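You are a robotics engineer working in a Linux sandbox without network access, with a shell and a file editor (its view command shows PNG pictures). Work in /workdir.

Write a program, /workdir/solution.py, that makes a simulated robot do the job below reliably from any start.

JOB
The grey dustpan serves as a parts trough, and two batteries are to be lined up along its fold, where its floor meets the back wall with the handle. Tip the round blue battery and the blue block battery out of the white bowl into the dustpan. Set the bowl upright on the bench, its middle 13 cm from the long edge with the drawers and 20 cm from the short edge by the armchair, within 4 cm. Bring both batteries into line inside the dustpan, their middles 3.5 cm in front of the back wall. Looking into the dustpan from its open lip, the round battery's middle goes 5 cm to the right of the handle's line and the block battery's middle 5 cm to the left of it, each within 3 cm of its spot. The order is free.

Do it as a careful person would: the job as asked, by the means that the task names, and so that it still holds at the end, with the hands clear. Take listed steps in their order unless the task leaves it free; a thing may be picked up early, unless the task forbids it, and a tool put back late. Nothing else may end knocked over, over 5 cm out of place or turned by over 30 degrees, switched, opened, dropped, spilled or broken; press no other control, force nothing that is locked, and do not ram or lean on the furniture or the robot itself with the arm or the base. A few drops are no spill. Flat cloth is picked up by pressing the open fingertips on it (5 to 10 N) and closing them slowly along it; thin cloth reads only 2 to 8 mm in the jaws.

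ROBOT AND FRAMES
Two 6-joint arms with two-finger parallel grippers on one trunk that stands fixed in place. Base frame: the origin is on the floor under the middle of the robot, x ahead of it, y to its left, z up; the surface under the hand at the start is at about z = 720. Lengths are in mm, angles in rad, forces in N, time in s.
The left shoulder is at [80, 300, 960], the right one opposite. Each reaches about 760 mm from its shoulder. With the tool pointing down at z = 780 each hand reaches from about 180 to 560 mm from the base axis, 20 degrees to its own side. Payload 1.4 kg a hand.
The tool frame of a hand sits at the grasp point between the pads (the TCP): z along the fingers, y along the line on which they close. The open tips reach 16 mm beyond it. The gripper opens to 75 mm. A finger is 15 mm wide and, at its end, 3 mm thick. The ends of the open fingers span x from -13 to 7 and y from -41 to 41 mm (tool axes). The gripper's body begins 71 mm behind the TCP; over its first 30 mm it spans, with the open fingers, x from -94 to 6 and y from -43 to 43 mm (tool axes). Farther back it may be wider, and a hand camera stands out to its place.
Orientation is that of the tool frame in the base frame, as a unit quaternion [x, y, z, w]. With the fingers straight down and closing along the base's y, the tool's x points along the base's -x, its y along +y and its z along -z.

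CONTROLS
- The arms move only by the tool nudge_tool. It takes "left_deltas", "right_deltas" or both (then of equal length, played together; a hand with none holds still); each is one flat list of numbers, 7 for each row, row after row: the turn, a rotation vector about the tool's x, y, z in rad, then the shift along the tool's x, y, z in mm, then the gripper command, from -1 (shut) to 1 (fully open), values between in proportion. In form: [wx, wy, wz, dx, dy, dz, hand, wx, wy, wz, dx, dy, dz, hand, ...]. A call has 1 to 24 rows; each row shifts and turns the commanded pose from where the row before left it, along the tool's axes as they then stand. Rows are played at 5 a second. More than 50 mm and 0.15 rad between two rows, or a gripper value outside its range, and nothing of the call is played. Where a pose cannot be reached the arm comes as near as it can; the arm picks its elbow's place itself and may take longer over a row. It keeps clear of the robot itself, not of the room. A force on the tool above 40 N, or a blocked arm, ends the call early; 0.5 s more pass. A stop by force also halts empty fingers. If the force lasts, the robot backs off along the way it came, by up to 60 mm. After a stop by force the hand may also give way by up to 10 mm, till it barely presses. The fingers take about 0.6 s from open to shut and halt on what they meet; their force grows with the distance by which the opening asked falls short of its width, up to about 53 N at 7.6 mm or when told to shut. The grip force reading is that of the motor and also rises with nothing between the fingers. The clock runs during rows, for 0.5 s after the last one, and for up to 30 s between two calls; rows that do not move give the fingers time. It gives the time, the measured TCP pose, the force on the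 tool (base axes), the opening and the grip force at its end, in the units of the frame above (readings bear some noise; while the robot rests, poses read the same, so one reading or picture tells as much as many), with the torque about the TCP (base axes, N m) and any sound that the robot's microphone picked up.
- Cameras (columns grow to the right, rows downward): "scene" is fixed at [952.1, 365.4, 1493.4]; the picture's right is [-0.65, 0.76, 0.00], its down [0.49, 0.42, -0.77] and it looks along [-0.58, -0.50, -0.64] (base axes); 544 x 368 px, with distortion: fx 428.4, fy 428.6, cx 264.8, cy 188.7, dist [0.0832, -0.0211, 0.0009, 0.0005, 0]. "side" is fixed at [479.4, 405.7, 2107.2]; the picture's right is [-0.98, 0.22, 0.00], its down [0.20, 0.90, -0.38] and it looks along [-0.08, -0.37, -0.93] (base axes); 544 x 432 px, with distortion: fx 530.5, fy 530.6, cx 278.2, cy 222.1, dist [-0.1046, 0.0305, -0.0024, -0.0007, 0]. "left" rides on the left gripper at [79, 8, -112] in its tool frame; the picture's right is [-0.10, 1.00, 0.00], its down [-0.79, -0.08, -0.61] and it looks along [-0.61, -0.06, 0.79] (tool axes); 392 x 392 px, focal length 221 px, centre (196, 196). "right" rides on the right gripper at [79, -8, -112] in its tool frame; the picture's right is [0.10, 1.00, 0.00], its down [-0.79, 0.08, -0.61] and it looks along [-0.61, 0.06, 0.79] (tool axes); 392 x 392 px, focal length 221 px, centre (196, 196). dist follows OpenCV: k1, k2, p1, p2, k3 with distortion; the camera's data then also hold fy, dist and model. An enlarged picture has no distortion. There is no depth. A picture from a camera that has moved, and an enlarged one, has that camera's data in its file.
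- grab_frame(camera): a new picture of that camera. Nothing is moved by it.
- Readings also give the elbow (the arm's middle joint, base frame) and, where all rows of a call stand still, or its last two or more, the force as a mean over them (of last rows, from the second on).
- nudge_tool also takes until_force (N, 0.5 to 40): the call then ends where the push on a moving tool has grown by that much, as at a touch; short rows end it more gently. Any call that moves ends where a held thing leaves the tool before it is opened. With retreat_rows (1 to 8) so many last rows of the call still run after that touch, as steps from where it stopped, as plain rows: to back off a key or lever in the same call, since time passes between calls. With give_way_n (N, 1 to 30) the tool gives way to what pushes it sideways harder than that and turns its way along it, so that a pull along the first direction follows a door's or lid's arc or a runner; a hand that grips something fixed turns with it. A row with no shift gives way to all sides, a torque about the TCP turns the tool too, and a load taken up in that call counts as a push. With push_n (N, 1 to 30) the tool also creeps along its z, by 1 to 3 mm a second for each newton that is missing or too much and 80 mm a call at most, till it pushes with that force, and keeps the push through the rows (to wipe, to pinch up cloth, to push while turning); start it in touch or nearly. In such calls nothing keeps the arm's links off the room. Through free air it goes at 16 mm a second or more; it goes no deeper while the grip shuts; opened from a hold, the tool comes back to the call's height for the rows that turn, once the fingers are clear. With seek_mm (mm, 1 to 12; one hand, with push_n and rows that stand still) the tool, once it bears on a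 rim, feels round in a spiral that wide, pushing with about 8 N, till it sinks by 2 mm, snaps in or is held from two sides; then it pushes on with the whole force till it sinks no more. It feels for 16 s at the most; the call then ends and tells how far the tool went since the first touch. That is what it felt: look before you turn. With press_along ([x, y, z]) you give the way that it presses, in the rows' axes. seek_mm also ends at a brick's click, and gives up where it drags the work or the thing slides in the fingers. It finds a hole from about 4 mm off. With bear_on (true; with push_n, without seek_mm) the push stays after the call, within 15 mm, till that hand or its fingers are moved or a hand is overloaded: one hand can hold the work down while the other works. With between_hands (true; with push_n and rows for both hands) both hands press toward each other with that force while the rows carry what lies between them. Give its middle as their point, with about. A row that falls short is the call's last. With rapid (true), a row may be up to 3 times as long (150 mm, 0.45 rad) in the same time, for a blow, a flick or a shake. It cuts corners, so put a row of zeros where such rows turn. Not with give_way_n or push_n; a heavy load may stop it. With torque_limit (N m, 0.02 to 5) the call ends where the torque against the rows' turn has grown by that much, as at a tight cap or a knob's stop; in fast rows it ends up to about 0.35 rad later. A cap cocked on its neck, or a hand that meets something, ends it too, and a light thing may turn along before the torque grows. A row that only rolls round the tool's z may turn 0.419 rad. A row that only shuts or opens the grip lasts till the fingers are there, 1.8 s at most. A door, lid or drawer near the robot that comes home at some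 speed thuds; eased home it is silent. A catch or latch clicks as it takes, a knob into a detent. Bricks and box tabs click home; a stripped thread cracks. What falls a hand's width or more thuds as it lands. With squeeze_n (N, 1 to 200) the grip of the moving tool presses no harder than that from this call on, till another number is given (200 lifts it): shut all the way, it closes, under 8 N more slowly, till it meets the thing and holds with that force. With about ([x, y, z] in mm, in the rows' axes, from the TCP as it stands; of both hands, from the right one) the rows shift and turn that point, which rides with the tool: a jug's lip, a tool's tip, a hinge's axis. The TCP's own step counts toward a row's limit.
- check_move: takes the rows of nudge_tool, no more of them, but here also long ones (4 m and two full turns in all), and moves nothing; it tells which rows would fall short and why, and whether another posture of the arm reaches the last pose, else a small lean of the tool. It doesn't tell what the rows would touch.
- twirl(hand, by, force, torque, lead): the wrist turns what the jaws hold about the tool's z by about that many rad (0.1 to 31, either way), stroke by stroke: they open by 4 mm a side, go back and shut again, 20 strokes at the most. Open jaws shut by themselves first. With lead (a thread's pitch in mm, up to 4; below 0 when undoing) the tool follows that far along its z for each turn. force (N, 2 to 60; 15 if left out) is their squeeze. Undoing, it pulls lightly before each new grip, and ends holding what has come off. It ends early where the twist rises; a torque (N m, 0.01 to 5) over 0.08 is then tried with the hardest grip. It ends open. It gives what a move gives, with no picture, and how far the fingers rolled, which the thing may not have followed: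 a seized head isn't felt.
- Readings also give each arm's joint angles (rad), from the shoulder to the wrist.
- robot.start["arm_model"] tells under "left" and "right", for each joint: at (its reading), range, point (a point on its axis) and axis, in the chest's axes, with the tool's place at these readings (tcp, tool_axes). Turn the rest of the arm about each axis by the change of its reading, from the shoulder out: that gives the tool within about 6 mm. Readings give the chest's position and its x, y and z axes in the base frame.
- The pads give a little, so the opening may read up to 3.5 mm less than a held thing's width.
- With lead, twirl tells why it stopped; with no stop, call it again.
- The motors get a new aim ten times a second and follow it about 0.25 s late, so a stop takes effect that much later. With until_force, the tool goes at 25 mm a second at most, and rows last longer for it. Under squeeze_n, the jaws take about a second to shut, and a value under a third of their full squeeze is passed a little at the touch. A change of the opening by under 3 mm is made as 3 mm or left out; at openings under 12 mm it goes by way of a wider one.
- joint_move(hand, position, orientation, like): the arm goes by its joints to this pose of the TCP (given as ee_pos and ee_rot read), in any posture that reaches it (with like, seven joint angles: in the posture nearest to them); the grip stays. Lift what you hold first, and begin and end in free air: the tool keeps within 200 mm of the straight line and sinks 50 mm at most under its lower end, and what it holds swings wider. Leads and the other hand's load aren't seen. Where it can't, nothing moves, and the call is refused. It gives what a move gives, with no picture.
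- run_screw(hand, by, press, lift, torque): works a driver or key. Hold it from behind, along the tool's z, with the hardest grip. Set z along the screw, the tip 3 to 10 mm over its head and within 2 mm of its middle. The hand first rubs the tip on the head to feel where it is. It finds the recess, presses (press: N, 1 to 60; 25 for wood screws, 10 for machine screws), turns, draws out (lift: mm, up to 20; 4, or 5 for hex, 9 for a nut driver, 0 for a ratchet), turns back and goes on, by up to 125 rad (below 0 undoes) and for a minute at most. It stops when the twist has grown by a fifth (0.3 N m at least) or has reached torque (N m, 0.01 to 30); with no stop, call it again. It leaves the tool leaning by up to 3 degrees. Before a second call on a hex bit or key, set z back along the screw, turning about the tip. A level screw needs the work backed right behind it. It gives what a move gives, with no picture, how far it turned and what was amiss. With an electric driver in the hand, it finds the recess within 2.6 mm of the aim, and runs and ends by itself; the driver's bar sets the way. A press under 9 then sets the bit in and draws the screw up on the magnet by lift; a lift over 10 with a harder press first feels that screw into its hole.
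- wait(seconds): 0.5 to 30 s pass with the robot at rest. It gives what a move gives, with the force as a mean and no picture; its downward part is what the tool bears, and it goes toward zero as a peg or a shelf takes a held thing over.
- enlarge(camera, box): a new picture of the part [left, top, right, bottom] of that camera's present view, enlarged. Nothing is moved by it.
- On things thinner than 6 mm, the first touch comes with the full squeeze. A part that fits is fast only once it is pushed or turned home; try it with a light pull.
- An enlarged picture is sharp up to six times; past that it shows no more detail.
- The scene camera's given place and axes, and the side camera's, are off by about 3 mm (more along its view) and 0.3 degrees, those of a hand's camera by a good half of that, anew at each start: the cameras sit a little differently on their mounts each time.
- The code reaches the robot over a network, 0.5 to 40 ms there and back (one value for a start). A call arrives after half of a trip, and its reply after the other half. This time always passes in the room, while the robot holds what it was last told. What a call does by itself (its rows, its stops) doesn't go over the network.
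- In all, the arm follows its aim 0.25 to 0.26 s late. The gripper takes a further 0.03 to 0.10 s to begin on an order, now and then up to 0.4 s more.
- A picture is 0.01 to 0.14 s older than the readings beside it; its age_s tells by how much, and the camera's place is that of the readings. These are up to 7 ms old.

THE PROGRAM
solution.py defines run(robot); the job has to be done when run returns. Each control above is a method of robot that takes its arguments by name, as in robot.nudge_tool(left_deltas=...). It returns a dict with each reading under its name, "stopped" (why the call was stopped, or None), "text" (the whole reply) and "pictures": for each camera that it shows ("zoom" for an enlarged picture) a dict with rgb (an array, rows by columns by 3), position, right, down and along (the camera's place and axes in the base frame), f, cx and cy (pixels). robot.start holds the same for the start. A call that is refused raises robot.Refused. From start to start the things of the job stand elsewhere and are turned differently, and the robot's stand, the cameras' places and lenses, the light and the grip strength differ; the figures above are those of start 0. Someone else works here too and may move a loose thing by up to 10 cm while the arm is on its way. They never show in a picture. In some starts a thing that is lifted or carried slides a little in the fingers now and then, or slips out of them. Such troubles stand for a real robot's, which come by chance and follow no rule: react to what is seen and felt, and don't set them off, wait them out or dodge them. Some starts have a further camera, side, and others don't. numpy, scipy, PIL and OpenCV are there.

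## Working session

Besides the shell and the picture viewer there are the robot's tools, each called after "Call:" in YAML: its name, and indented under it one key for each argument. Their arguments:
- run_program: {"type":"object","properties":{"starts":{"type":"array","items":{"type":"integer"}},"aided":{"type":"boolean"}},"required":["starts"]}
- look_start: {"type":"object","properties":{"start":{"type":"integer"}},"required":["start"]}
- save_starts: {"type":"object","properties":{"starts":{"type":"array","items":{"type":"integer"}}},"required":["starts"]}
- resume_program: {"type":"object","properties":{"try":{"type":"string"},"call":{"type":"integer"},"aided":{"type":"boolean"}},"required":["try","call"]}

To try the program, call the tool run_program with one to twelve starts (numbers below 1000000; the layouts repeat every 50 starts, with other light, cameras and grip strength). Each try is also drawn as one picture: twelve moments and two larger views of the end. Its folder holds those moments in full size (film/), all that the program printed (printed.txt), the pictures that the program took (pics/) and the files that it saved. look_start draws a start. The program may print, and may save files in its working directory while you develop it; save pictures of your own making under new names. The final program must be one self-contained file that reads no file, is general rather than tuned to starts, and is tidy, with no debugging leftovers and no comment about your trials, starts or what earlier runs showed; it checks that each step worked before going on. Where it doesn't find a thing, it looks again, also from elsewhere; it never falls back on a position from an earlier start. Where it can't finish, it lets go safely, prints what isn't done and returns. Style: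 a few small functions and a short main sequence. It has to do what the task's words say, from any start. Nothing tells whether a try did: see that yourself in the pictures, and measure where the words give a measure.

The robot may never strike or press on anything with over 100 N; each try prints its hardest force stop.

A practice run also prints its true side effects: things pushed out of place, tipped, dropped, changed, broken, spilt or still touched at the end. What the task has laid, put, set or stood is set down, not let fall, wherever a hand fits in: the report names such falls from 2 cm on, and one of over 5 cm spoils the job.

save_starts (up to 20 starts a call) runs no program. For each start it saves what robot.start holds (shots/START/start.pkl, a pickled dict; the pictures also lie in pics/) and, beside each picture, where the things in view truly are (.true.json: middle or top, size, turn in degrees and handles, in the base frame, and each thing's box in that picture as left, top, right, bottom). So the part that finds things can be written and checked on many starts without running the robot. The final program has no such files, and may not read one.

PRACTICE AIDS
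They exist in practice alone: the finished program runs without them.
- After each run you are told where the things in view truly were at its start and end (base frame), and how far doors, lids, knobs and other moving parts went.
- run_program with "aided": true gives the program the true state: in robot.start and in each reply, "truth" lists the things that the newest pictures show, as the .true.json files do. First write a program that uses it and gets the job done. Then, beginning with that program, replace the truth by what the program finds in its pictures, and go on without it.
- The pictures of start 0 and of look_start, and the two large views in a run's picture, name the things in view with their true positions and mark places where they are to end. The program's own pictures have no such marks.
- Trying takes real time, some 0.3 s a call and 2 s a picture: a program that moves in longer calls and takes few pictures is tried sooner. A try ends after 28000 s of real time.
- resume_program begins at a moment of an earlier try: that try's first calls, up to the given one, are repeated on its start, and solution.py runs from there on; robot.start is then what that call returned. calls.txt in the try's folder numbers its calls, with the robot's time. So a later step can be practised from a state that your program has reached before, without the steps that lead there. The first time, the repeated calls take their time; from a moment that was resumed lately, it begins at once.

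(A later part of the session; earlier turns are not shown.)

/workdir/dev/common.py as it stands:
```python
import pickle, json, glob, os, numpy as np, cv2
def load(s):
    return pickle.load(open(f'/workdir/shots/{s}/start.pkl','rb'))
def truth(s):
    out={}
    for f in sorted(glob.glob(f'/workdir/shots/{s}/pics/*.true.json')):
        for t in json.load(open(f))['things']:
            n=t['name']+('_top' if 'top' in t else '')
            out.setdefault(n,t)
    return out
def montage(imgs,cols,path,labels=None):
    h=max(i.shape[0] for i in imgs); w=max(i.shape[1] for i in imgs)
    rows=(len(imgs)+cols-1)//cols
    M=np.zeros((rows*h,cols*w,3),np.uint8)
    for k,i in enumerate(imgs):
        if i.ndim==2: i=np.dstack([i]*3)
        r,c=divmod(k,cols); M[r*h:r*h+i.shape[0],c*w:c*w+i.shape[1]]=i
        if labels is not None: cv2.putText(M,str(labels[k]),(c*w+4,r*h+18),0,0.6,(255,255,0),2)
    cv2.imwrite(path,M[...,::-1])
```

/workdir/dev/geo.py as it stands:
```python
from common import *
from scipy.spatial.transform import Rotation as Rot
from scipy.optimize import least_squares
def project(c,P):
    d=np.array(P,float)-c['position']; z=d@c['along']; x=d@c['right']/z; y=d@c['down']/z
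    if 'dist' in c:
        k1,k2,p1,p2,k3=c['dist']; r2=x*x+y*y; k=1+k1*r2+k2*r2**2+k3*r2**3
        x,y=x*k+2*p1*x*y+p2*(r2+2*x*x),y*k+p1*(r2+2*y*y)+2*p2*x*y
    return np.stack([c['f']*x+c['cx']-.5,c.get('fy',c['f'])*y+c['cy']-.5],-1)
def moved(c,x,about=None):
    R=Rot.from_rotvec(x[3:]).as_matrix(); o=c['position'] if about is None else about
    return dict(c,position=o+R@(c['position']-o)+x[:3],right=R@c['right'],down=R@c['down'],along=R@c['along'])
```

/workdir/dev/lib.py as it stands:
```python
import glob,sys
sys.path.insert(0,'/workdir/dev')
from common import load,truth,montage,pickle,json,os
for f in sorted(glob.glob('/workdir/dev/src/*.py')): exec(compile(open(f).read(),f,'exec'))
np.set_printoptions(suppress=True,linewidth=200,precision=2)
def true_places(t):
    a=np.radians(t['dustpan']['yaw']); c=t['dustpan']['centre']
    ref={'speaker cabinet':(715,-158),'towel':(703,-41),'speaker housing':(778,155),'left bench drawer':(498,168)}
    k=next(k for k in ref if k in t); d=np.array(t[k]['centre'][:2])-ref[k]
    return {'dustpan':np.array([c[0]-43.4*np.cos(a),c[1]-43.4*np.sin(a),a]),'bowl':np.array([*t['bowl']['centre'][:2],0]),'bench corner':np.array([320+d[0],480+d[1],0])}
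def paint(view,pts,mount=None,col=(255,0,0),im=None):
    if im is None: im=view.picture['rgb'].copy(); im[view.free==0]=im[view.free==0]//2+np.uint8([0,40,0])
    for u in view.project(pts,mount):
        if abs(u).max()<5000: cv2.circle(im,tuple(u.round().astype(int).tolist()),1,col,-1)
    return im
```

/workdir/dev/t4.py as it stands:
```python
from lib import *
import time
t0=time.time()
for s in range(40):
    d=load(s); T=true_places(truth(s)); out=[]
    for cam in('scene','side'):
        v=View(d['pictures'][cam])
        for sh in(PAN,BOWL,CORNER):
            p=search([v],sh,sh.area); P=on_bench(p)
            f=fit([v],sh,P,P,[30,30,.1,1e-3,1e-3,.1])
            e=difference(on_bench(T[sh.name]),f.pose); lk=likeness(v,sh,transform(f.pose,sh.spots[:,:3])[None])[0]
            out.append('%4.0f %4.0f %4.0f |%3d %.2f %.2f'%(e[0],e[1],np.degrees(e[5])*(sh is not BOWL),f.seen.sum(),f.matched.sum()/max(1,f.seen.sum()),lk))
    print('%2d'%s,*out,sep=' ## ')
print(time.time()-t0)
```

```bash
cd /workdir; cat dev/kin.py; cat dev/probe_head.py dev/probe_lib.py dev/mk.sh; cat solution.py | tail -90
```

```text
import numpy as np
from scipy.spatial.transform import Rotation as Rot
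def rot(axis,a): return Rot.from_euler(axis,a).as_matrix()
def pose(p,R=np.eye(3)):
    T=np.eye(4); T[:3,:3]=R; T[:3,3]=p; return T
def joints(hand,T):
    w=T[:3,3]-T[:3,:3]@[44,0,166.4]-[60,300 if hand=='left' else -300,960]
    az=np.arctan2(w[1],w[0]); A=rot('z',-az)@T[:3,:3]
    side=np.arcsin(np.clip(A[1,2],-1,1)); pitch=np.arctan2(A[0,2],A[2,2])%(2*np.pi); roll=np.arctan2(A[1,0],A[1,1])
    d=np.array([np.hypot(w[0],w[1])-20-73.9*np.sin(pitch),w[2]-73.9*np.cos(pitch)])
    bend=np.arccos(np.clip((d@d-264**2-252.2**2)/(2*264*252.2),-1,1))
    q2=np.arctan2(d[0],d[1])-np.arctan2(252.2*np.sin(bend),264+252.2*np.cos(bend)); q3=bend+.24
    return np.array([az,q2,q3,pitch-q2-q3,side,roll])
def margin(hand,T):
    q=joints(hand,T); return min(q[2]-.24-.3,3.05-q[2],1.536-abs(q[3]),1.536-abs(q[4]),2.06-abs(q[5]))
PROF=np.array([(35,0),(38,3),(63.7,15.5),(73.7,28),(86,61)])
def grip(psi,flip,depth=14):
    a=np.radians(20); w=np.array([-np.sin(a),0,-np.cos(a)]); n=np.array([np.cos(a),0,-np.sin(a)])*flip
    R=np.c_[np.cross(n,w),n,w]@rot('y',psi)
    return pose(np.array([85,0,61])+depth*w,R)
def pour_pose(pan,tilt,u=100,clear=8,skew=0):
    R=rot('y',-tilt); low=min((R@[-r,0,z])[2] for r,z in PROF); lip=R@[-86,0,61]
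    return pose([pan[0],pan[1],720],rot('z',pan[2]))@pose([u,0,0],rot('z',skew))@pose([-lip[0],0,4+clear-low],R)
import pickle, numpy as np
from scipy.spatial.transform import Rotation as Rot
LOG=[]
def keep(tag,r):
    LOG.append((tag,r)); pickle.dump(LOG,open('log.pkl','wb')); return r
def pose(r,h): return np.array(r[h+'_ee_pos'],float),Rot.from_quat(r[h+'_ee_rot']).as_matrix()
def frame(lean,az,yaw):
    "tool leaning by lean toward azimuth az, yawed"
    R0=np.diag([-1.,1,-1])
    return Rot.from_rotvec(np.radians(lean)*np.array([np.sin(np.radians(az)),-np.cos(np.radians(az)),0])).as_matrix()@Rot.from_euler('z',yaw,degrees=True).as_matrix()@R0
class Arm:
    def __init__(s,robot,h):
        s.robot,s.h=robot,h; s.p,s.R=pose(robot.start,h); s.g=1.0; s.r=robot.start
    def go(s,p,R=None,g=None,step=30,turn=0.12,hold=0,**kw):
        p=np.array(p,float); R=s.R if R is None else R; g=s.g if g is None else g
        w=Rot.from_matrix(s.R.T@R).as_rotvec()
        n=max(1,int(np.ceil(max(np.linalg.norm(p-s.p)/step,np.linalg.norm(w)/turn))))
        rows=[];Rc=s.R
        for i in range(n):
            rows.append([*(w/n),*(Rc.T@(p-s.p)/n),g]); Rc=Rc@Rot.from_rotvec(w/n).as_matrix()
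        rows+=[[0]*6+[g]]*hold
        for i in range(0,len(rows),24):
            s.r=s.robot.nudge_tool(**{s.h+'_deltas':[float(v) for r in rows[i:i+24] for v in r]},**kw)
        s.p,s.R,s.g=p,R,g
        q,Q=pose(s.r,s.h)
        print(s.h,'t',s.r['time'],'cmd',p.round(1),'err',(q-p).round(1),np.degrees(Rot.from_matrix(Q@R.T).as_rotvec()).round(1),'F',s.r[s.h+'_contact_force'],'w',s.r[s.h+'_width'],'q',s.r[s.h+'_joint angles'],s.r['stopped'],list(s.r.get('pictures',{})))
        return s.r
def project(c,P):
    d=np.array(P,float)-c['position']; z=d@c['along']; x=d@c['right']/z; y=d@c['down']/z
    if 'dist' in c:
        k1,k2,p1,p2,k3=c['dist']; r2=x*x+y*y; k=1+k1*r2+k2*r2**2+k3*r2**3
        x,y=x*k+2*p1*x*y+p2*(r2+2*x*x),y*k+p1*(r2+2*y*y)+2*p2*x*y
    return np.stack([c['f']*x+c['cx'],c.get('fy',c['f'])*y+c['cy']],-1)
def zoom(robot,cam,P,half):
    c=robot.start['pictures'][cam]; u=project(c,P); h=half*c['f']/np.linalg.norm(np.array(P)-c['position'])
    H,W=c['rgb'].shape[:2]
    return robot.enlarge(camera=cam,box=[int(max(0,u[0]-h)),int(max(0,u[1]-h)),int(min(W,u[0]+h)),int(min(H,u[1]+h))])
def thing(r,name):
    return next(t for t in r['truth'] if t['name']==name and 'centre' in t)
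class Hand:
    def __init__(s,robot,h): s.robot,s.h,s.r,s.g=robot,h,robot.start,1.0; s.C=s.T
    @property
    def T(s): return pose(s.r[s.h+'_ee_pos'],Rot.from_quat(s.r[s.h+'_ee_rot']).as_matrix())
    def follow(s,path,g=None,step=25,turn=0.1,hold=1,comp=True,quiet=False,**kw):
        s.g=s.g if g is None else g
        rows=[];A=s.C; M=s.T; dp=(A-M)[:3,3]*comp; dR=A[:3,:3]@M[:3,:3].T if comp else np.eye(3)
        for B in path:
            B=pose(B[:3,3]+dp,dR@B[:3,:3])
            w=Rot.from_matrix(A[:3,:3].T@B[:3,:3]).as_rotvec(); d=B[:3,3]-A[:3,3]
            n=max(1,int(np.ceil(max(np.linalg.norm(d)/step,np.linalg.norm(w)/turn))))
            for i in range(n): rows.append([*(w/n),*((A[:3,:3]@Rot.from_rotvec(w*i/n).as_matrix()).T@d/n),s.g])
            A=B
        rows+=[[0]*6+[s.g]]*hold; s.C=A
        for i in range(0,len(rows),24):
            s.r=s.robot.nudge_tool(**{s.h+'_deltas':[float(v) for r in rows[i:i+24] for v in r]},**kw)
            if s.r['stopped']: s.C=s.T; break
        E=s.T; A=path[-1]; rv=lambda a,b:np.degrees(Rot.from_matrix(a[:3,:3]@b[:3,:3].T).as_rotvec()).round(1)
        if not quiet: print('t',s.r['time'],'cmd',A[:3,3].round(),'err',(E-A)[:3,3].round(),rv(E,A),'lag',(E-s.C)[:3,3].round(),rv(E,s.C),'F',s.r[s.h+'_contact_force'],'w',s.r[s.h+'_width'],s.r[s.h+'_grip_force'],s.r['stopped'] or '',*[l for l in s.r['text'].split('\n') if not l.startswith(('left','right','chest','time','stopped'))])
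def tell(r,H=None):
    o=[(t['name'][:3],*[int(v) for v in t['centre']],int(t['yaw']),t['tilt']) for t in r['truth'] if 'centre' in t and t['name'] in('bowl','aa battery','block battery')]
    b=[t['centre'] for t in r['truth'] if t['name']=='bowl']
    print('    ',*o,(np.linalg.inv(H.T)@[*b[0],1])[:3].round() if H and b else '')
mk () 
{ 
    ( cat dev/probe_head.py | sed -n '1,5p';
    cat dev/kin.py;
    sed -n '/^def project/,$p' dev/probe_head.py;
    cat dev/probe_lib.py;
    cat ) > solution.py
}
import pickle, numpy as np
from scipy.spatial.transform import Rotation as Rot
LOG=[]
def keep(tag,r):
    LOG.append((tag,r)); pickle.dump(LOG,open('log.pkl','wb')); return r
import numpy as np
from scipy.spatial.transform import Rotation as Rot
def rot(axis,a): return Rot.from_euler(axis,a).as_matrix()
def pose(p,R=np.eye(3)):
    T=np.eye(4); T[:3,:3]=R; T[:3,3]=p; return T
def joints(hand,T):
    w=T[:3,3]-T[:3,:3]@[44,0,166.4]-[60,300 if hand=='left' else -300,960]
    az=np.arctan2(w[1],w[0]); A=rot('z',-az)@T[:3,:3]
    side=np.arcsin(np.clip(A[1,2],-1,1)); pitch=np.arctan2(A[0,2],A[2,2])%(2*np.pi); roll=np.arctan2(A[1,0],A[1,1])
    d=np.array([np.hypot(w[0],w[1])-20-73.9*np.sin(pitch),w[2]-73.9*np.cos(pitch)])
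    bend=np.arccos(np.clip((d@d-264**2-252.2**2)/(2*264*252.2),-1,1))
    q2=np.arctan2(d[0],d[1])-np.arctan2(252.2*np.sin(bend),264+252.2*np.cos(bend)); q3=bend+.24
    return np.array([az,q2,q3,pitch-q2-q3,side,roll])
def margin(hand,T):
    q=joints(hand,T); return min(q[2]-.24-.3,3.05-q[2],1.536-abs(q[3]),1.536-abs(q[4]),2.06-abs(q[5]))
PROF=np.array([(35,0),(38,3),(63.7,15.5),(73.7,28),(86,61)])
def grip(psi,flip,depth=14):
    a=np.radians(20); w=np.array([-np.sin(a),0,-np.cos(a)]); n=np.array([np.cos(a),0,-np.sin(a)])*flip
    R=np.c_[np.cross(n,w),n,w]@rot('y',psi)
    return pose(np.array([85,0,61])+depth*w,R)
def pour_pose(pan,tilt,u=100,clear=8,skew=0):
    R=rot('y',-tilt); low=min((R@[-r,0,z])[2] for r,z in PROF); lip=R@[-86,0,61]
    return pose([pan[0],pan[1],720],rot('z',pan[2]))@pose([u,0,0],rot('z',skew))@pose([-lip[0],0,4+clear-low],R)
def project(c,P):
    d=np.array(P,float)-c['position']; z=d@c['along']; x=d@c['right']/z; y=d@c['down']/z
    if 'dist' in c:
        k1,k2,p1,p2,k3=c['dist']; r2=x*x+y*y; k=1+k1*r2+k2*r2**2+k3*r2**3
        x,y=x*k+2*p1*x*y+p2*(r2+2*x*x),y*k+p1*(r2+2*y*y)+2*p2*x*y
    return np.stack([c['f']*x+c['cx'],c.get('fy',c['f'])*y+c['cy']],-1)
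def zoom(robot,cam,P,half):
    c=robot.start['pictures'][cam]; u=project(c,P); h=half*c['f']/np.linalg.norm(np.array(P)-c['position'])
    H,W=c['rgb'].shape[:2]
    return robot.enlarge(camera=cam,box=[int(max(0,u[0]-h)),int(max(0,u[1]-h)),int(min(W,u[0]+h)),int(min(H,u[1]+h))])
def thing(r,name):
    return next(t for t in r['truth'] if t['name']==name and 'centre' in t)
class Hand:
    def __init__(s,robot,h): s.robot,s.h,s.r,s.g=robot,h,robot.start,1.0; s.C=s.T
    @property
    def T(s): return pose(s.r[s.h+'_ee_pos'],Rot.from_quat(s.r[s.h+'_ee_rot']).as_matrix())
    def follow(s,path,g=None,step=25,turn=0.1,hold=1,comp=True,quiet=False,**kw):
        s.g=s.g if g is None else g
        rows=[];A=s.C; M=s.T; dp=(A-M)[:3,3]*comp; dR=A[:3,:3]@M[:3,:3].T if comp else np.eye(3)
        for B in path:
            B=pose(B[:3,3]+dp,dR@B[:3,:3])
            w=Rot.from_matrix(A[:3,:3].T@B[:3,:3]).as_rotvec(); d=B[:3,3]-A[:3,3]
            n=max(1,int(np.ceil(max(np.linalg.norm(d)/step,np.linalg.norm(w)/turn))))
            for i in range(n): rows.append([*(w/n),*((A[:3,:3]@Rot.from_rotvec(w*i/n).as_matrix()).T@d/n),s.g])
            A=B
        rows+=[[0]*6+[s.g]]*hold; s.C=A
        for i in range(0,len(rows),24):
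            s.r=s.robot.nudge_tool(**{s.h+'_deltas':[float(v) for r in rows[i:i+24] for v in r]},**kw)
            if s.r['stopped']: s.C=s.T; break
        E=s.T; A=path[-1]; rv=lambda a,b:np.degrees(Rot.from_matrix(a[:3,:3]@b[:3,:3].T).as_rotvec()).round(1)
        if not quiet: print('t',s.r['time'],'cmd',A[:3,3].round(),'err',(E-A)[:3,3].round(),rv(E,A),'lag',(E-s.C)[:3,3].round(),rv(E,s.C),'F',s.r[s.h+'_contact_force'],'w',s.r[s.h+'_width'],s.r[s.h+'_grip_force'],s.r['stopped'] or '',*[l for l in s.r['text'].split('\n') if not l.startswith(('left','right','chest','time','stopped'))])
def tell(r,H=None):
    o=[(t['name'][:3],*[int(v) for v in t['centre']],int(t['yaw']),t['tilt']) for t in r['truth'] if 'centre' in t and t['name'] in('bowl','aa battery','block battery')]
    b=[t['centre'] for t in r['truth'] if t['name']=='bowl']
    print('    ',*o,(np.linalg.inv(H.T)@[*b[0],1])[:3].round() if H and b else '')
def run(robot):
    np.set_printoptions(suppress=True,linewidth=200)
    H=Hand(robot,'right'); D=np.diag([-1.,1,-1])
    sc=robot.grab_frame(camera='scene'); robot.start['pictures']=sc['pictures']
    H.follow([pose([400,-100,920],D)],g=1)
    for roll in (0,1.57):
        T=pose([480,-480,860],rot('z',-.3)@rot('y',-.9)@D@rot('z',roll)); H.follow([T]); H.follow([T])
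        keep('grip',zoom(robot,'scene',(H.T@[-20,0,-50,1])[:3],110))
    H.follow([pose([440,-230,880],D)]); keep('a',robot.grab_frame(camera='right'))
    R=rot('z',1.5)@D
    for z in (900,820,770):
        H.follow([pose([460,-225,z],R)]); keep('z%d'%z,robot.grab_frame(camera='right'))
    keep('zoom',robot.enlarge(camera='right',box=[100,40,300,240]))
    H.follow([pose([400,-220,770],R)],g=0)
    for f in (3,5,8):
        H.follow([pose([400,-220,760],R)])
        H.follow([pose([400,-220,715],R)],step=4,until_force=f,hold=0); print(H.T[:3,3],H.r['stopped'])
    H.follow([pose([400,-220,860],R)])
    H.follow([pose([640,-220,900],R)]); print([l for l in H.r['text'].split('\n')[15:]], [k for k in H.r][20:])
    H.follow([pose([400,-220,900],R)],comp=False)
```

```bash
cd /workdir; cat dev/edge.py; cat dev/show.py; python3 - <<'E'
import sys; sys.path.insert(0,'dev')
from common import *
for s in (0,1,2):
    t=truth(s)
    print(s)
    for k,v in t.items(): print('  ',k,{a:b for a,b in v.items() if a not in('name','box')})
E
```

```text
from geo import *
from scipy.ndimage import map_coordinates
def lab(c):
    if 'lab' not in c:
        L=cv2.cvtColor(c['rgb'].astype(np.float32)/255,cv2.COLOR_RGB2Lab)
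        L[...,0]=cv2.GaussianBlur(L[...,0],(0,0),0.7); L[...,1:]=2*cv2.GaussianBlur(L[...,1:],(0,0),1.2)
        c['lab']=L
    return c['lab']
def line(a,b,n):
    t=(np.arange(n)+.5)/n; a,b=np.array(a,float),np.array(b,float)
    return np.c_[a+t[:,None]*(b-a),np.tile((b-a)/np.linalg.norm(b-a),(n,1))]
PAR=dict(bu=-2,w=122,h=49,ku=50,eu=203,ez=5,lu=215,lz=1,ru=169,rz=5,h0=49,h1=53,hr=11,hl=-128)
def pan_lines(p=PAR,eye=None):
    w=p['w']; S=[line((p['bu'],-w,p['h']),(p['bu'],-15,p['h']),14),line((p['bu'],15,p['h']),(p['bu'],w,p['h']),14),line((p['lu'],-w,p['lz']),(p['lu'],w,p['lz']),30),line((p['ru'],-w+10,p['rz']),(p['ru'],w-10,p['rz']),30)]
    for s in(-1,1):
        S+=[line((p['bu'],s*w,p['h']),(p['ku'],s*w,p['h']),8),line((p['ku'],s*w,p['h']),(p['eu'],s*w,p['ez']),20)]
        H=line((-10,0,p['h0']),(-118,0,p['h1']),14)
        n=np.cross(H[:,3:],eye-H[:,:3]); H[:,:3]+=s*p['hr']*n/np.linalg.norm(n,axis=1)[:,None]; S.append(H)
    return np.vstack(S)
def pan_world(pose,eye,p=PAR):
    R=Rot.from_euler('z',pose[2]).as_matrix(); o=np.array([pose[0],pose[1],720])
    S=pan_lines(p,R.T@(eye-o)); return np.c_[S[:,:3]@R.T+o,S[:,3:]@R.T]
def true_pan(t):
    a=np.radians(t['yaw']); return np.array([t['centre'][0]-43.4*np.cos(a),t['centre'][1]-43.4*np.sin(a),a])
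def match(c,S,reach,mask=None):
    u=project(c,S[:,:3]); t=project(c,S[:,:3]+S[:,3:])-u; t/=np.linalg.norm(t,axis=1)[:,None]+1e-9; n=np.c_[-t[:,1],t[:,0]]
    k=np.arange(-reach-1.5,reach+1.51,.5); L=lab(c)
    pr=0
    for o in(-1.5,0,1.5):
        q=(u+o*t)[:,None]+k[None,:,None]*n[:,None]
        pr=pr+cv2.remap(L,q[...,0].astype('f'),q[...,1].astype('f'),cv2.INTER_LINEAR,borderMode=cv2.BORDER_REPLICATE)/3
    g=np.linalg.norm(pr[:,4:]-pr[:,:-4],axis=2); k=k[2:-2]
    a,b,d=g[:,:-2],g[:,1:-1],g[:,2:]; k=k[1:-1]
    sc=np.sqrt(b)*np.exp(-.5*(k/reach)**2)*((b>=a)&(b>d)); i=np.argmax(sc,1); j=np.arange(len(i)); s=b[j,i]*(sc[j,i]>0)
    off=k[i]+.25*np.clip((a-d)[j,i]/np.minimum((a+d-2*b)[j,i],-1e-6),-1,1)
    H,W=L.shape[:2]; ok=(u[:,0]>2)&(u[:,0]<W-3)&(u[:,1]>2)&(u[:,1]<H-3)&((S[:,:3]-c['position'])@c['along']>20)
    if mask is not None: ok&=mask(u)
    return u+off[:,None]*n,n,ok*np.minimum(s/6,1)
def handmask(u):
    x,y=u.T; return (y<150)|((x>145)&(x<240)&(y<235))|((y<150+np.maximum(125-x,x-270)*.9)&(y<230))
def draw(c,S,k=1,col=(255,0,0)):
    im=cv2.resize(c['rgb'],None,fx=k,fy=k,interpolation=cv2.INTER_CUBIC)
    for u in project(c,S[:,:3]):
        if abs(u).max()<5000: cv2.circle(im,tuple(((u+.5)*k).astype(int).tolist()),1,col,-1)
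    return im
from common import *
import sys
L=pickle.load(open(f'../runs/{sys.argv[1]}/log.pkl','rb'))
ims=[(t,p['rgb']) for t,r in L for p in r['pictures'].values()]
sel=eval(sys.argv[2]) if len(sys.argv)>2 else range(len(ims))
ims=[ims[i] for i in sel]
montage([cv2.resize(i,None,fx=min(1,420/i.shape[1]),fy=min(1,420/i.shape[1]),interpolation=cv2.INTER_AREA) for t,i in ims],4,'a.png',[t for t,i in ims])
0
   bowl {'centre': [449.0, 84.0, 751.0], 'size': [172.0, 172.0, 61.0], 'yaw': -97.0, 'tilt': 0, 'foot_top_z': [720.0, 781.0]}
   dustpan {'centre': [460.0, -258.0, 752.0], 'size': [343.0, 245.0, 64.0], 'yaw': 90.0, 'tilt': 0, 'foot_top_z': [720.0, 784.0], 'handles': [[460.0, -377.0, 769.0]]}
   aa battery {'centre': [469.0, 81.0, 732.0], 'size': [50.0, 14.0, 15.0], 'yaw': -97.0, 'tilt': 0, 'foot_top_z': [725.0, 739.0]}
   dustpan_top {'top': [460.0, -220.0, 725.0], 'size': [143.0, 202.0], 'yaw': 90.0}
   block battery {'centre': [434.0, 86.0, 749.0], 'size': [26.0, 18.0, 48.0], 'yaw': -97.0, 'tilt': 0, 'foot_top_z': [725.0, 773.0]}
   speaker panel {'centre': [642.0, -340.0, 732.0], 'size': [200.0, 98.0, 24.0], 'yaw': -102.0, 'tilt': 0, 'foot_top_z': [720.0, 744.0]}
   middle bench drawer {'centre': [498.0, -295.0, 586.0], 'handles': [[294.0, -295.0, 610.0]], 'moves': 'slides', 'axis': [-1.0, 0.0, 0.0], 'now': 0.0, 'shut_open': [0.0, 330.0]}
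   left bench drawer {'centre': [498.0, 168.0, 586.0], 'handles': [[294.0, 168.0, 610.0]], 'moves': 'slides', 'axis': [-1.0, 0.0, 0.0], 'now': 0.0, 'shut_open': [0.0, 330.0]}
   speaker cabinet {'centre': [715.0, -158.0, 760.0], 'size': [92.0, 92.0, 80.0], 'yaw': -122.0, 'tilt': 0, 'foot_top_z': [720.0, 800.0]}
   jar lid {'centre': [786.0, -248.0, 786.0], 'size': [101.0, 100.0, 11.0], 'yaw': -90.0, 'tilt': 0, 'foot_top_z': [780.0, 791.0]}
   jar {'centre': [786.0, -248.0, 754.0], 'size': [100.0, 100.0, 68.0], 'yaw': -90.0, 'tilt': 0, 'foot_top_z': [720.0, 788.0]}
   towel {'centre': [703.0, -41.0, 730.0], 'corners': [[819.0, -102.0, 723.0], [802.0, 46.0, 724.0], [583.0, -28.0, 724.0], [607.0, -127.0, 723.0]], 'top_z': 744.0, 'own_corners': [[802.0, 46.0, 724.0], [819.0, -102.0, 723.0], [607.0, -127.0, 723.0], [583.0, -28.0, 724.0]], 'lies_open': 0.43}
   speaker housing {'centre': [778.0, 155.0, 733.0], 'size': [400.0, 104.0, 24.0], 'yaw': -150.0, 'tilt': 0, 'foot_top_z': [721.0, 745.0]}
   nail brush {'centre': [390.0, -720.0, 737.0], 'size': [95.0, 36.0, 34.0], 'yaw': -105.0, 'tilt': 0, 'foot_top_z': [720.0, 754.0]}
1
   bowl {'centre': [362.0, 48.0, 751.0], 'size': [172.0, 172.0, 61.0], 'yaw': 83.0, 'tilt': 0, 'foot_top_z': [720.0, 781.0]}
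   dustpan {'centre': [410.0, -308.0, 752.0], 'size': [343.0, 245.0, 64.0], 'yaw': 90.0, 'tilt': 0, 'foot_top_z': [720.0, 784.0], 'handles': [[410.0, -427.0, 769.0]]}
   aa battery {'centre': [342.0, 51.0, 732.0], 'size': [50.0, 14.0, 15.0], 'yaw': 83.0, 'tilt': 0, 'foot_top_z': [725.0, 739.0]}
   dustpan_top {'top': [410.0, -270.0, 725.0], 'size': [143.0, 202.0], 'yaw': 90.0}
   block battery {'centre': [377.0, 46.0, 749.0], 'size': [26.0, 18.0, 48.0], 'yaw': 83.0, 'tilt': 0, 'foot_top_z': [725.0, 773.0]}
2
   bowl {'centre': [423.0, 91.0, 751.0], 'size': [172.0, 172.0, 61.0], 'yaw': 7.0, 'tilt': 0, 'foot_top_z': [720.0, 781.0]}
   dustpan {'centre': [460.0, -258.0, 752.0], 'size': [343.0, 245.0, 64.0], 'yaw': 90.0, 'tilt': 0, 'foot_top_z': [720.0, 784.0], 'handles': [[460.0, -377.0, 769.0]]}
   aa battery {'centre': [421.0, 111.0, 732.0], 'size': [50.0, 14.0, 15.0], 'yaw': 7.0, 'tilt': 0, 'foot_top_z': [725.0, 739.0]}
   dustpan_top {'top': [460.0, -220.0, 725.0], 'size': [143.0, 202.0], 'yaw': 90.0}
   block battery {'centre': [425.0, 76.0, 749.0], 'size': [26.0, 18.0, 48.0], 'yaw': 7.0, 'tilt': 0, 'foot_top_z': [725.0, 773.0]}
```

View /workdir/start0/pics/000_scene.png

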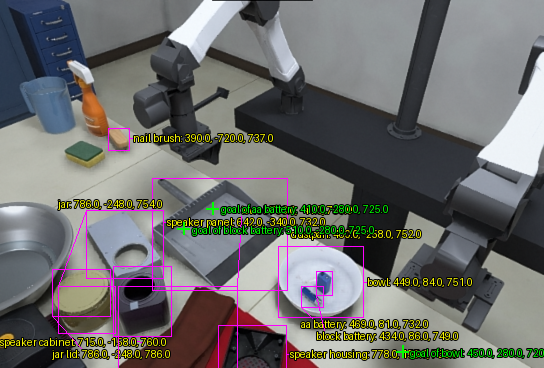

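View /workdir/dev/m_scene0.png

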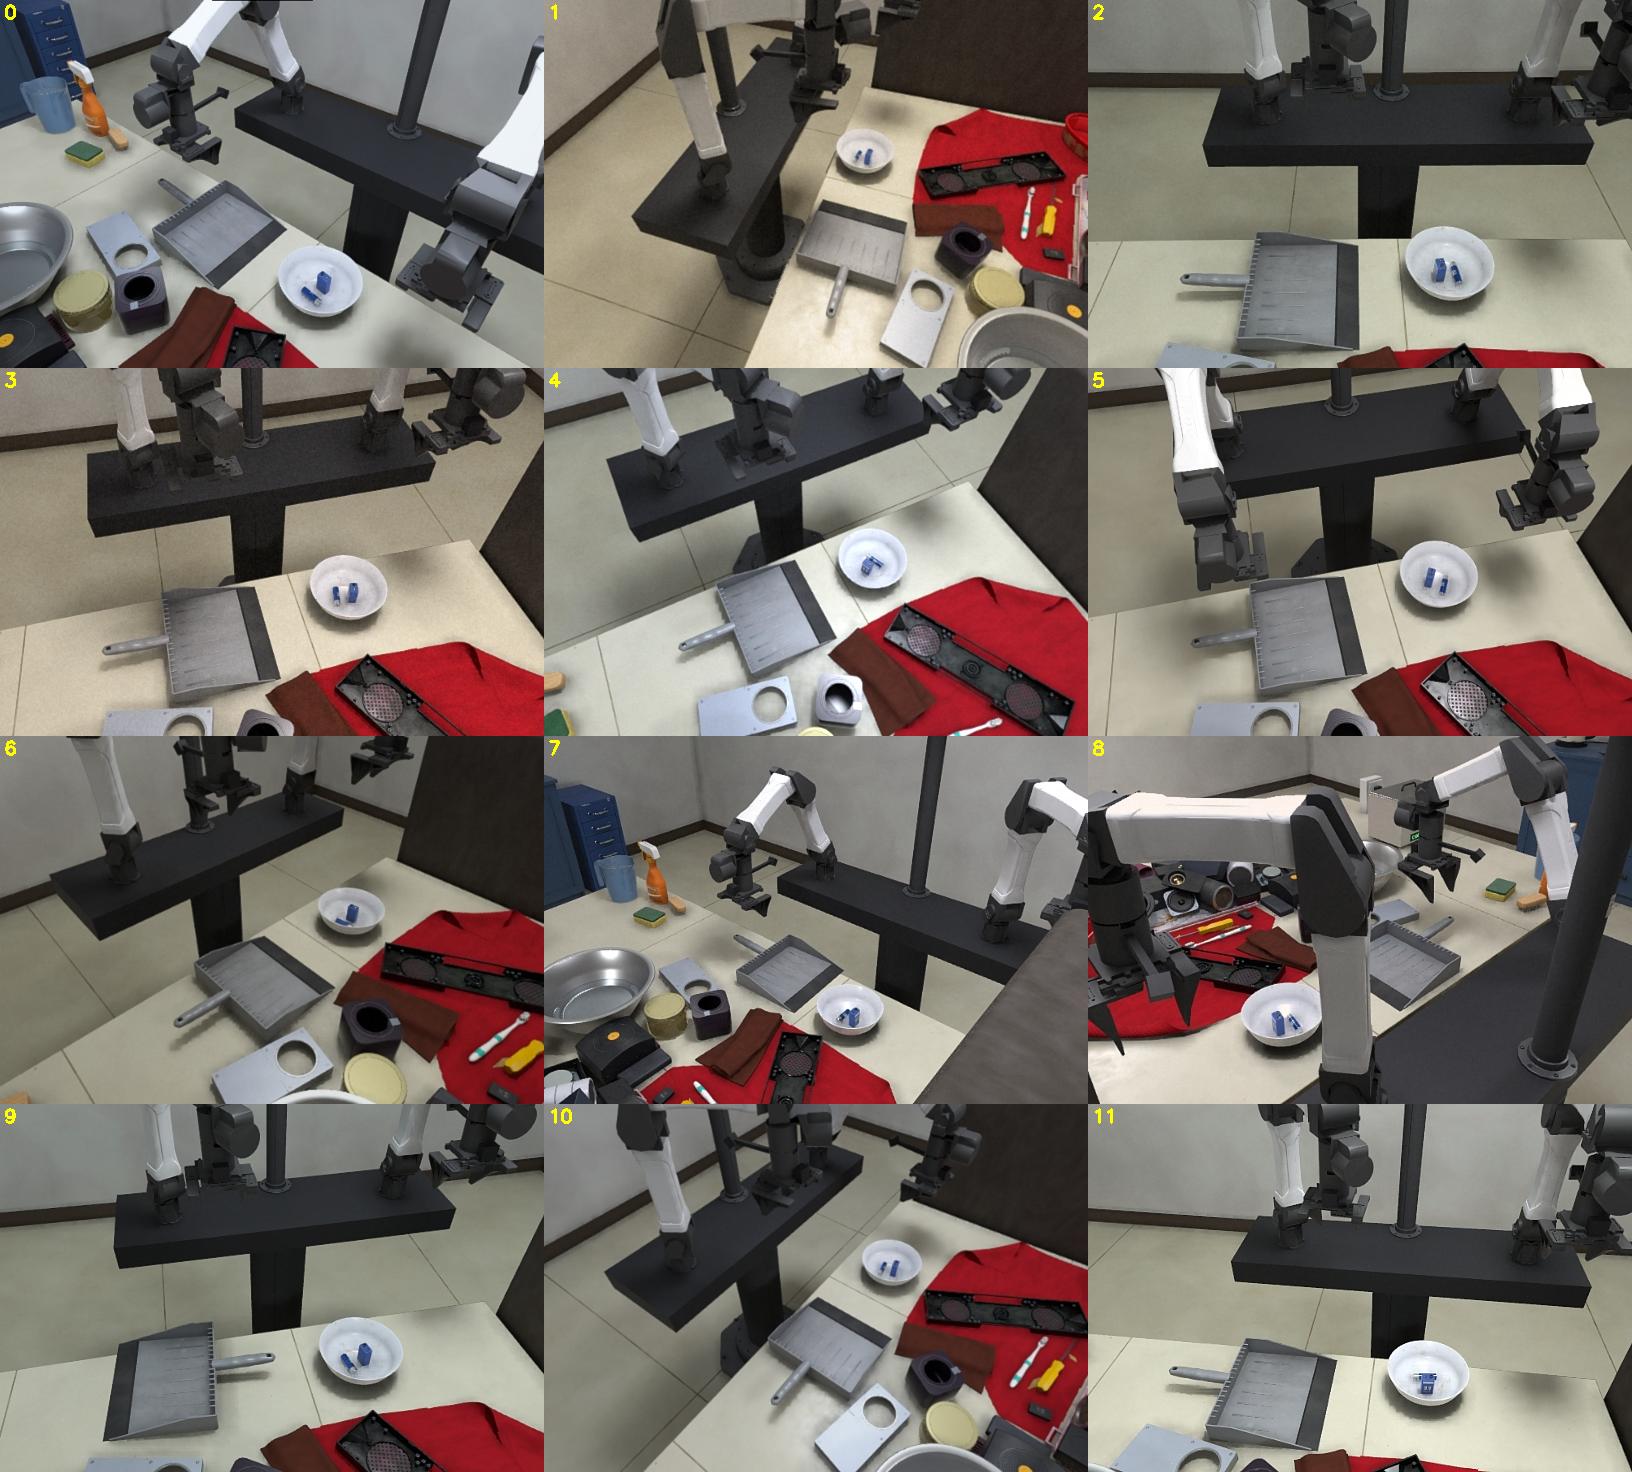

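```bash
cd /workdir/dev; python3 - <<'E'
import json,glob
for s in (1,7):
  for f in glob.glob(f'/workdir/shots/{s}/pics/*.true.json'):
    j=json.load(open(f)); print(f,list(j.keys()),[t['name'] for t in j['things']])
E
python3 - <<'E'
import re
s=open('/workdir/dev/lib.py').read()
a=s.index("    ref={"); b=s.index("def paint")
s=s[:a]+"""    d=np.round((np.array(c[:2])-(460,-258))/50)*50
    return {'dustpan':np.array([c[0]-43.4*np.cos(a),c[1]-43.4*np.sin(a),a]),'bowl':np.array([*t['bowl']['centre'][:2],0]),'bench corner':np.array([320+d[0],480+d[1],0])}
"""+s[b:]
open('/workdir/dev/lib.py','w').write(s)
E
python3 t4.py
```

```text
/workdir/shots/1/pics/000_side.true.json ['time_s', 'things'] ['bowl', 'dustpan', 'aa battery', 'dustpan', 'block battery']
/workdir/shots/1/pics/000_scene.true.json ['time_s', 'things'] ['bowl', 'dustpan', 'aa battery', 'dustpan', 'block battery']
/workdir/shots/1/pics/000_right.true.json ['time_s', 'things'] ['bowl', 'dustpan', 'aa battery', 'dustpan', 'block battery']
/workdir/shots/1/pics/000_left.true.json ['time_s', 'things'] ['bowl', 'dustpan', 'aa battery', 'dustpan', 'block battery']
/workdir/shots/7/pics/000_side.true.json ['time_s', 'things'] ['bowl', 'dustpan', 'aa battery', 'dustpan', 'block battery', 'speaker panel', 'middle bench drawer', 'speaker cabinet', 'jar lid', 'jar', 'towel', 'nail brush']
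/workdir/shots/7/pics/000_scene.true.json ['time_s', 'things'] ['bowl', 'dustpan', 'aa battery', 'dustpan', 'block battery', 'speaker panel', 'middle bench drawer', 'speaker cabinet', 'jar lid', 'jar', 'towel', 'nail brush']
/workdir/shots/7/pics/000_right.true.json ['time_s', 'things'] ['bowl', 'dustpan', 'aa battery', 'dustpan', 'block battery', 'speaker panel', 'middle bench drawer', 'speaker cabinet', 'jar lid', 'jar', 'towel', 'nail brush']
/workdir/shots/7/pics/000_left.true.json ['time_s', 'things'] ['bowl', 'dustpan', 'aa battery', 'dustpan', 'block battery', 'speaker panel', 'middle bench drawer', 'speaker cabinet', 'jar lid', 'jar', 'towel', 'nail brush']
 0 ##    2    0   -0 |168 0.96 0.82 ##    7    3   -0 | 90 0.91 0.81 ##    4  176   -0 | 50 0.90 0.51 ##    3  -12   -0 |168 0.88 0.74 ##    3   -2   -0 | 90 1.00 0.93 ##    5  -68   -0 | 75 0.72 0.43
 1 ##    3   -3   -0 |168 0.98 0.79 ##    5  -14    0 | 90 0.97 0.86 ##   10    0   -1 |115 0.94 0.52 ##    2   -3    0 |168 0.95 0.83 ##    3   -4   -0 | 90 0.96 0.85 ##   -0    8   -0 |115 0.96 0.57
 2 ##    3    5   -0 |168 0.86 0.85 ##    8    3   -0 | 90 0.92 0.91 ##  -68   11    7 | 75 0.32 0.22 ##   -2   -1    0 |168 0.96 0.71 ##   -1   -2   -0 | 90 1.00 0.83 ##   -1    8    0 |101 0.74 0.53
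 3 ##    6   -4    0 |168 0.91 0.74 ##    9   -7   -0 | 90 0.90 0.92 ##    6    2    0 |101 0.87 0.49 ##   -3   -5   -0 |168 0.98 0.88 ##   -1    1    0 | 90 1.00 0.88 ##    1   74   -0 | 57 0.77 0.39
 4 ##    2    6   -0 |168 0.90 0.86 ##   -0    6    0 | 90 0.97 0.83 ##   -5   27   -0 |115 0.97 0.68 ##  -18    0   -0 |168 0.56 0.41 ##    1   -1    0 | 90 0.82 0.68 ##    4   13   -0 |115 0.78 0.49
 5 ##    3    1   -0 |168 0.92 0.79 ##    0    1    0 | 90 0.92 0.92 ##   -6   17   -0 |100 0.83 0.58 ##   -1   -2    0 |168 0.80 0.71 ##   -2   -2   -0 | 90 1.00 0.84 ##   -1  -39    0 |115 0.71 0.61
 6 ##    2    2   -0 |168 0.89 0.81 ##    3   -1   -0 | 90 0.97 0.85 ##    1   19   -0 |115 0.90 0.47 ##   -2   -3   -0 |168 0.98 0.90 ##   -1   -4    0 | 90 1.00 0.88 ##   -4    7    0 | 86 0.81 0.59
 7 ##    4   -2   -0 |168 0.88 0.86 ##    9    3   -0 | 90 0.93 0.87 ##   55 -167    0 | 98 0.83 0.67 ##    0    0    0 |168 0.95 0.77 ##   -1   -1    0 | 90 0.93 0.67 ##   50  -41    0 |115 0.84 0.74
 8 ##   23  146 -179 |168 0.36 0.55 ##   -7    2    0 | 90 0.83 0.72 ##    1  -10    0 | 53 0.77 0.56 ##   -1   -2   -0 |168 0.95 0.74 ##   -0   -2   -0 | 90 1.00 0.75 ##    2    6   -0 |115 1.00 0.69
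 9 ##   -4   -7    1 |168 0.85 0.77 ##   -1   -4   -0 | 90 0.99 0.86 ##   41  -42    0 | 92 0.86 0.58 ##   -1   -8    0 |168 1.00 0.87 ##   -1   -2    0 | 90 1.00 0.85 ##   50  -42    0 |115 0.93 0.61
10 ##   -0    1    0 |168 0.94 0.82 ##    2   -7   -0 | 90 0.98 0.89 ##    5    7   -0 |115 0.95 0.58 ##   -2   -0    0 |168 0.99 0.87 ##   -1   -1   -0 | 90 1.00 0.88 ##    0 -124   -0 |115 0.69 0.41
11 ##   -2   -1    0 |168 0.86 0.88 ##    2   -1   -0 | 90 0.97 0.88 ##  -75    4    1 |100 0.28 0.33 ##    0    0    0 |168 0.99 0.90 ##    0    0   -0 | 90 1.00 0.85 ##    1   12    0 |115 0.91 0.55
12 ##   -4    1   -0 |168 0.93 0.78 ##    4   -1    0 | 90 1.00 0.84 ##   -2   15   -0 | 94 0.81 0.52 ##    1   -2   -0 |168 0.98 0.90 ##    3   -0   -0 | 90 0.99 0.83 ##   30   38   -6 |115 0.37 0.22
13 ##    4    0   -0 |168 0.95 0.86 ##    5    4    0 | 90 1.00 0.87 ##    6   98    0 | 58 0.86 0.42 ##    4   -3   -0 |168 0.98 0.82 ##    4   -4   -0 | 90 1.00 0.88 ##    2   10   -0 |115 0.91 0.57
14 ##    2   -5   -0 |168 0.90 0.83 ##    4   -9    0 | 90 0.96 0.86 ##   -0    4   -0 |105 0.76 0.44 ##    1    0   -0 |168 0.97 0.84 ##    7    0    0 | 90 0.92 0.85 ##    5   11   -0 |115 0.88 0.81
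15 ##    1   -2   -0 |168 0.88 0.86 ##    6   -4    0 | 90 0.97 0.88 ##   18  130   -0 | 58 0.62 0.18 ##    0   -2    0 |168 0.99 0.85 ##    2   -3   -0 | 90 0.91 0.76 ##    2    9   -0 |115 0.85 0.48
16 ##   -8    1   -0 |168 0.98 0.84 ##   -2    3   -0 | 90 0.87 0.71 ##   -7 -122   -1 | 77 0.69 0.40 ##   -5   -0   -0 |168 0.83 0.65 ##   -1   -1   -0 | 90 1.00 0.84 ##   -0    9    0 |115 1.00 0.78
17 ##   -1    2    0 |168 0.95 0.68 ##    5    0   -0 | 90 1.00 0.90 ##   67  -16   -6 | 76 0.36 0.30 ##  -25   67 -173 |168 0.25 0.61 ##   -0   -0    0 | 90 1.00 0.81 ##    2  -99    0 |115 0.75 0.62
18 ##    3  -10   -0 |168 0.97 0.89 ##    3   -4    0 | 90 0.92 0.91 ##    2   40    0 | 56 0.82 0.38 ##   -2    3   -0 |168 0.97 0.82 ##    1    1    0 | 90 1.00 0.80 ##    1   13   -0 |115 0.90 0.61
19 ##   -2   -6   -0 |168 0.98 0.78 ##    1   -5   -0 | 90 1.00 0.88 ##    5  104   -1 | 61 0.74 0.49 ##    6   -2    0 |168 0.80 0.66 ##    2   -3   -0 | 90 1.00 0.86 ##   -0   10    0 |115 0.90 0.65
20 ##    0   -3    0 |168 0.97 0.86 ##    4    4   -0 | 90 0.91 0.92 ##   -0  120    0 | 53 0.74 0.40 ##   -1   -1   -0 |168 0.97 0.73 ##    0   -2   -0 | 90 1.00 0.80 ##  -14   10    0 |114 0.66 0.27
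21 ##    7    2    0 |168 0.94 0.74 ##    6   -1   -0 | 90 0.90 0.87 ##    5   15   -0 |115 0.89 0.61 ##   -0   -4    0 |168 1.00 0.90 ##   -1   -0    0 | 90 1.00 0.72 ##    0  -86    0 | 89 0.79 0.39
22 ##    1   -1   -0 |168 0.93 0.81 ##    6   -8    0 | 90 0.94 0.81 ##    6   13   -0 |115 0.91 0.49 ##    4   -3   -0 |168 0.96 0.86 ##    4   -3   -0 | 90 0.93 0.82 ##    4    5    0 |115 0.92 0.65
23 ##   -7   -4   -0 |168 0.93 0.86 ##   -1    8   -0 | 90 0.92 0.85 ##   -7 -197    0 |104 0.85 0.56 ##   -0    1   -0 |168 0.88 0.78 ##    1    2    0 | 90 1.00 0.85 ##    2   11    0 | 67 1.00 0.63
24 ##   -1    1    0 |168 0.85 0.68 ##    5   -1   -0 | 90 0.98 0.82 ##   -0  126   -0 | 59 0.53 0.33 ##    2   -5    0 |168 0.90 0.65 ##    2   -5   -0 | 90 1.00 0.81 ##    4    7   -0 | 96 0.98 0.76
25 ##    5    2    0 |168 0.88 0.87 ##    8    3    0 | 90 0.96 0.87 ##    5    8    0 | 67 0.72 0.23 ##   -1   -2   -0 |168 0.97 0.81 ##    1   -4   -0 | 90 1.00 0.87 ##    0   10   -0 |115 1.00 0.68
26 ##   -2    5    0 |168 0.85 0.82 ##    4    2    0 | 90 0.97 0.86 ##   -4  176    0 | 50 0.76 0.28 ##   -3   -4   -0 |168 0.95 0.79 ##   -1   -2    0 | 90 0.92 0.88 ##   -2    7   -0 | 79 0.80 0.49
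27 ##   -3    5   -0 |168 0.88 0.77 ##    3   -0    0 | 90 0.99 0.91 ##  -51    0    6 | 82 0.48 0.34 ##    3   -4   -0 |168 0.95 0.74 ##    2    2   -0 | 90 1.00 0.85 ##    5  -92   -0 | 92 0.82 0.45
28 ##    3   -2   -0 |168 0.92 0.73 ##    4   -7   -0 | 90 0.94 0.87 ##    2   10   -0 |115 0.89 0.52 ##    1   -2   -0 |168 0.95 0.83 ##    1   -2    0 | 90 0.94 0.79 ##    4   10   -1 |115 0.74 0.47
29 ##    0   -0   -0 |168 0.86 0.82 ##   10   -5   -0 | 90 0.94 0.87 ##    2    7   -0 | 87 0.70 0.34 ##    2   -0    0 |168 0.99 0.83 ##    2   -2   -0 | 90 0.97 0.88 ##    2    9   -0 |115 0.94 0.63
30 ##   -1    5    0 |168 0.98 0.71 ##   -2   -3   -0 | 90 0.93 0.83 ##   -0    6    0 |115 0.97 0.65 ##    3    0   -0 |168 0.93 0.74 ##    4    0   -0 | 90 0.83 0.68 ##    7   13   -0 |114 0.88 0.74
31 ##    1   -3    0 |168 0.89 0.83 ##    2   -3   -0 | 90 0.92 0.84 ##   -8  164   -0 | 55 0.91 0.35 ##    1    0   -0 |168 0.96 0.84 ##    2   -2   -0 | 90 1.00 0.87 ##    1   14    0 |115 0.95 0.65
32 ##    0   -0    1 |168 0.98 0.87 ##    4    1    0 | 90 0.99 0.84 ##   55  -86   -1 | 65 0.63 0.56 ##    2  -12    0 |168 0.90 0.63 ##  -34 -363    0 | 90 0.36 0.57 ##   54  -43   -0 | 87 0.76 0.54
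33 ##   16    4   -1 |168 0.66 0.65 ##    6    3   -0 | 90 0.94 0.87 ##   51  -81   -0 |115 0.82 0.66 ##    5  231  166 |168 0.39 0.69 ##   -4    2    0 | 90 1.00 0.89 ##   49  -89    0 |115 0.78 0.87
34 ##   -1  -10   -0 |168 0.87 0.79 ##    7   -5    0 | 90 0.93 0.88 ##   53   55   -1 | 91 0.65 0.43 ##   24   -3    0 |168 0.55 0.60 ##    0   -4    0 | 90 1.00 0.83 ##   51   56    0 |105 0.61 0.66
35 ##   -5   -1    0 |168 0.98 0.81 ##    5   -1   -0 | 90 0.92 0.78 ##   -8   11    0 | 99 0.86 0.56 ##   -4   -6   -0 |168 0.98 0.80 ##   -4   -2    0 | 90 1.00 0.85 ##   40  -21   -8 | 70 0.23 0.29
36 ##    4   -3   -0 |168 0.93 0.89 ##    6    2    0 | 90 0.98 0.87 ##    5  112    0 | 54 0.91 0.58 ##    0   -3   -0 |168 0.92 0.84 ##    3   -5   -0 | 90 0.96 0.85 ##    1   12   -0 |115 0.99 0.67
37 ##   -8   -1   -0 |168 0.91 0.77 ##   -5   -3   -0 | 90 0.92 0.83 ##   40  -39    0 |114 0.96 0.63 ##    0   -2   -0 |168 0.96 0.91 ##   -1   -5   -0 | 90 1.00 0.83 ##   51  -87   -0 | 70 0.73 0.39
38 ##   -1    7    0 |168 0.91 0.76 ##    0    1   -0 | 90 1.00 0.91 ##   -8   16    0 | 90 0.80 0.48 ##    0   -2   -0 |168 0.98 0.81 ##    1   -3   -0 | 90 1.00 0.85 ##    1   15   -1 |115 0.66 0.45
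39 ##    1    2   -0 |168 0.95 0.86 ##    4    8    0 | 90 1.00 0.86 ##   -1  102    0 | 55 0.87 0.50 ##    3    6    0 |168 0.87 0.71 ##    2    6   -0 | 90 1.00 0.87 ##   -0   20    0 |115 0.94 0.64
176.41730165481567
```

```bash
cd /workdir/dev; python3 - <<'E'
import pickle,glob,cv2,numpy as np
from common import *
ims=[];lab=[]
for r in sorted(glob.glob('../runs/*/log.pkl')):
    L=pickle.load(open(r,'rb'))
    print(r,[(t,list(x['pictures'])) for t,x in L])
E
```

```text
../runs/003_start2/log.pkl [('bowl_scene', ['zoom']), ('pan_scene', ['zoom']), ('bowl_side', ['zoom']), ('pan_side', ['zoom']), ('m', []), ('h', ['right']), ('a', ['right']), ('b', ['right']), ('c', ['right']), ('d', ['right']), ('e', ['right']), ('f', ['right']), ('z', ['zoom'])]
../runs/004_start2/log.pkl [('grip', ['zoom']), ('grip', ['zoom']), ('pre', ['right']), ('at', ['right']), ('shut', ['right']), ('lift', ['right']), ('liftz', ['zoom']), ('t45', ['zoom']), ('t45', ['right']), ('t60', ['zoom']), ('t70', ['zoom']), ('t80', ['zoom']), ('t80', ['right']), ('t90', ['zoom']), ('t100', ['zoom']), ('t100', ['right']), ('t110', ['zoom']), ('t120', ['zoom'])]
../runs/005_start2/log.pkl [('pre', ['right']), ('shut', ['right']), ('lift', ['right']), ('t50', ['scene']), ('t65', ['scene']), ('t75', ['scene']), ('t85', ['scene']), ('t95', ['scene'])]
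../runs/005_start3/log.pkl [('pre', ['right']), ('shut', ['right']), ('lift', ['right']), ('t50', ['scene']), ('t65', ['scene']), ('t75', ['scene']), ('t85', ['scene']), ('t95', ['scene'])]
../runs/005_start5/log.pkl [('pre', ['right']), ('shut', ['right']), ('lift', ['right']), ('t50', ['scene']), ('t65', ['scene']), ('t75', ['scene']), ('t85', ['scene']), ('t95', ['scene'])]
../runs/005_start9/log.pkl [('pre', ['right']), ('shut', ['right']), ('lift', ['right']), ('t50', ['scene']), ('t65', ['scene']), ('t75', ['scene']), ('t85', ['scene']), ('t95', ['scene'])]
../runs/006_start2/log.pkl [('grip', ['zoom']), ('grip', ['zoom']), ('a', ['right']), ('z900', ['right']), ('z820', ['right']), ('z770', ['right']), ('zoom', ['zoom'])]
```

```bash
cd /workdir/dev; python3 - <<'E'
import pickle,glob,cv2,numpy as np
from common import *
ims=[];lab=[]
for r,tags in (('006_start2',['grip','a','z900','z820','z770','zoom']),('005_start3',['pre','shut','lift']),('004_start2',['t80','t100'])):
    L=pickle.load(open(f'../runs/{r}/log.pkl','rb'))
    for t,x in L:
        if t in tags:
            for k,p in x['pictures'].items():
                if r[:3]=='004' and k=='zoom': continue
                ims.append(p['rgb'][:392,:392]); lab.append(t)
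montage(ims,4,'a.png',lab)
E
```

```text
(no output)
```

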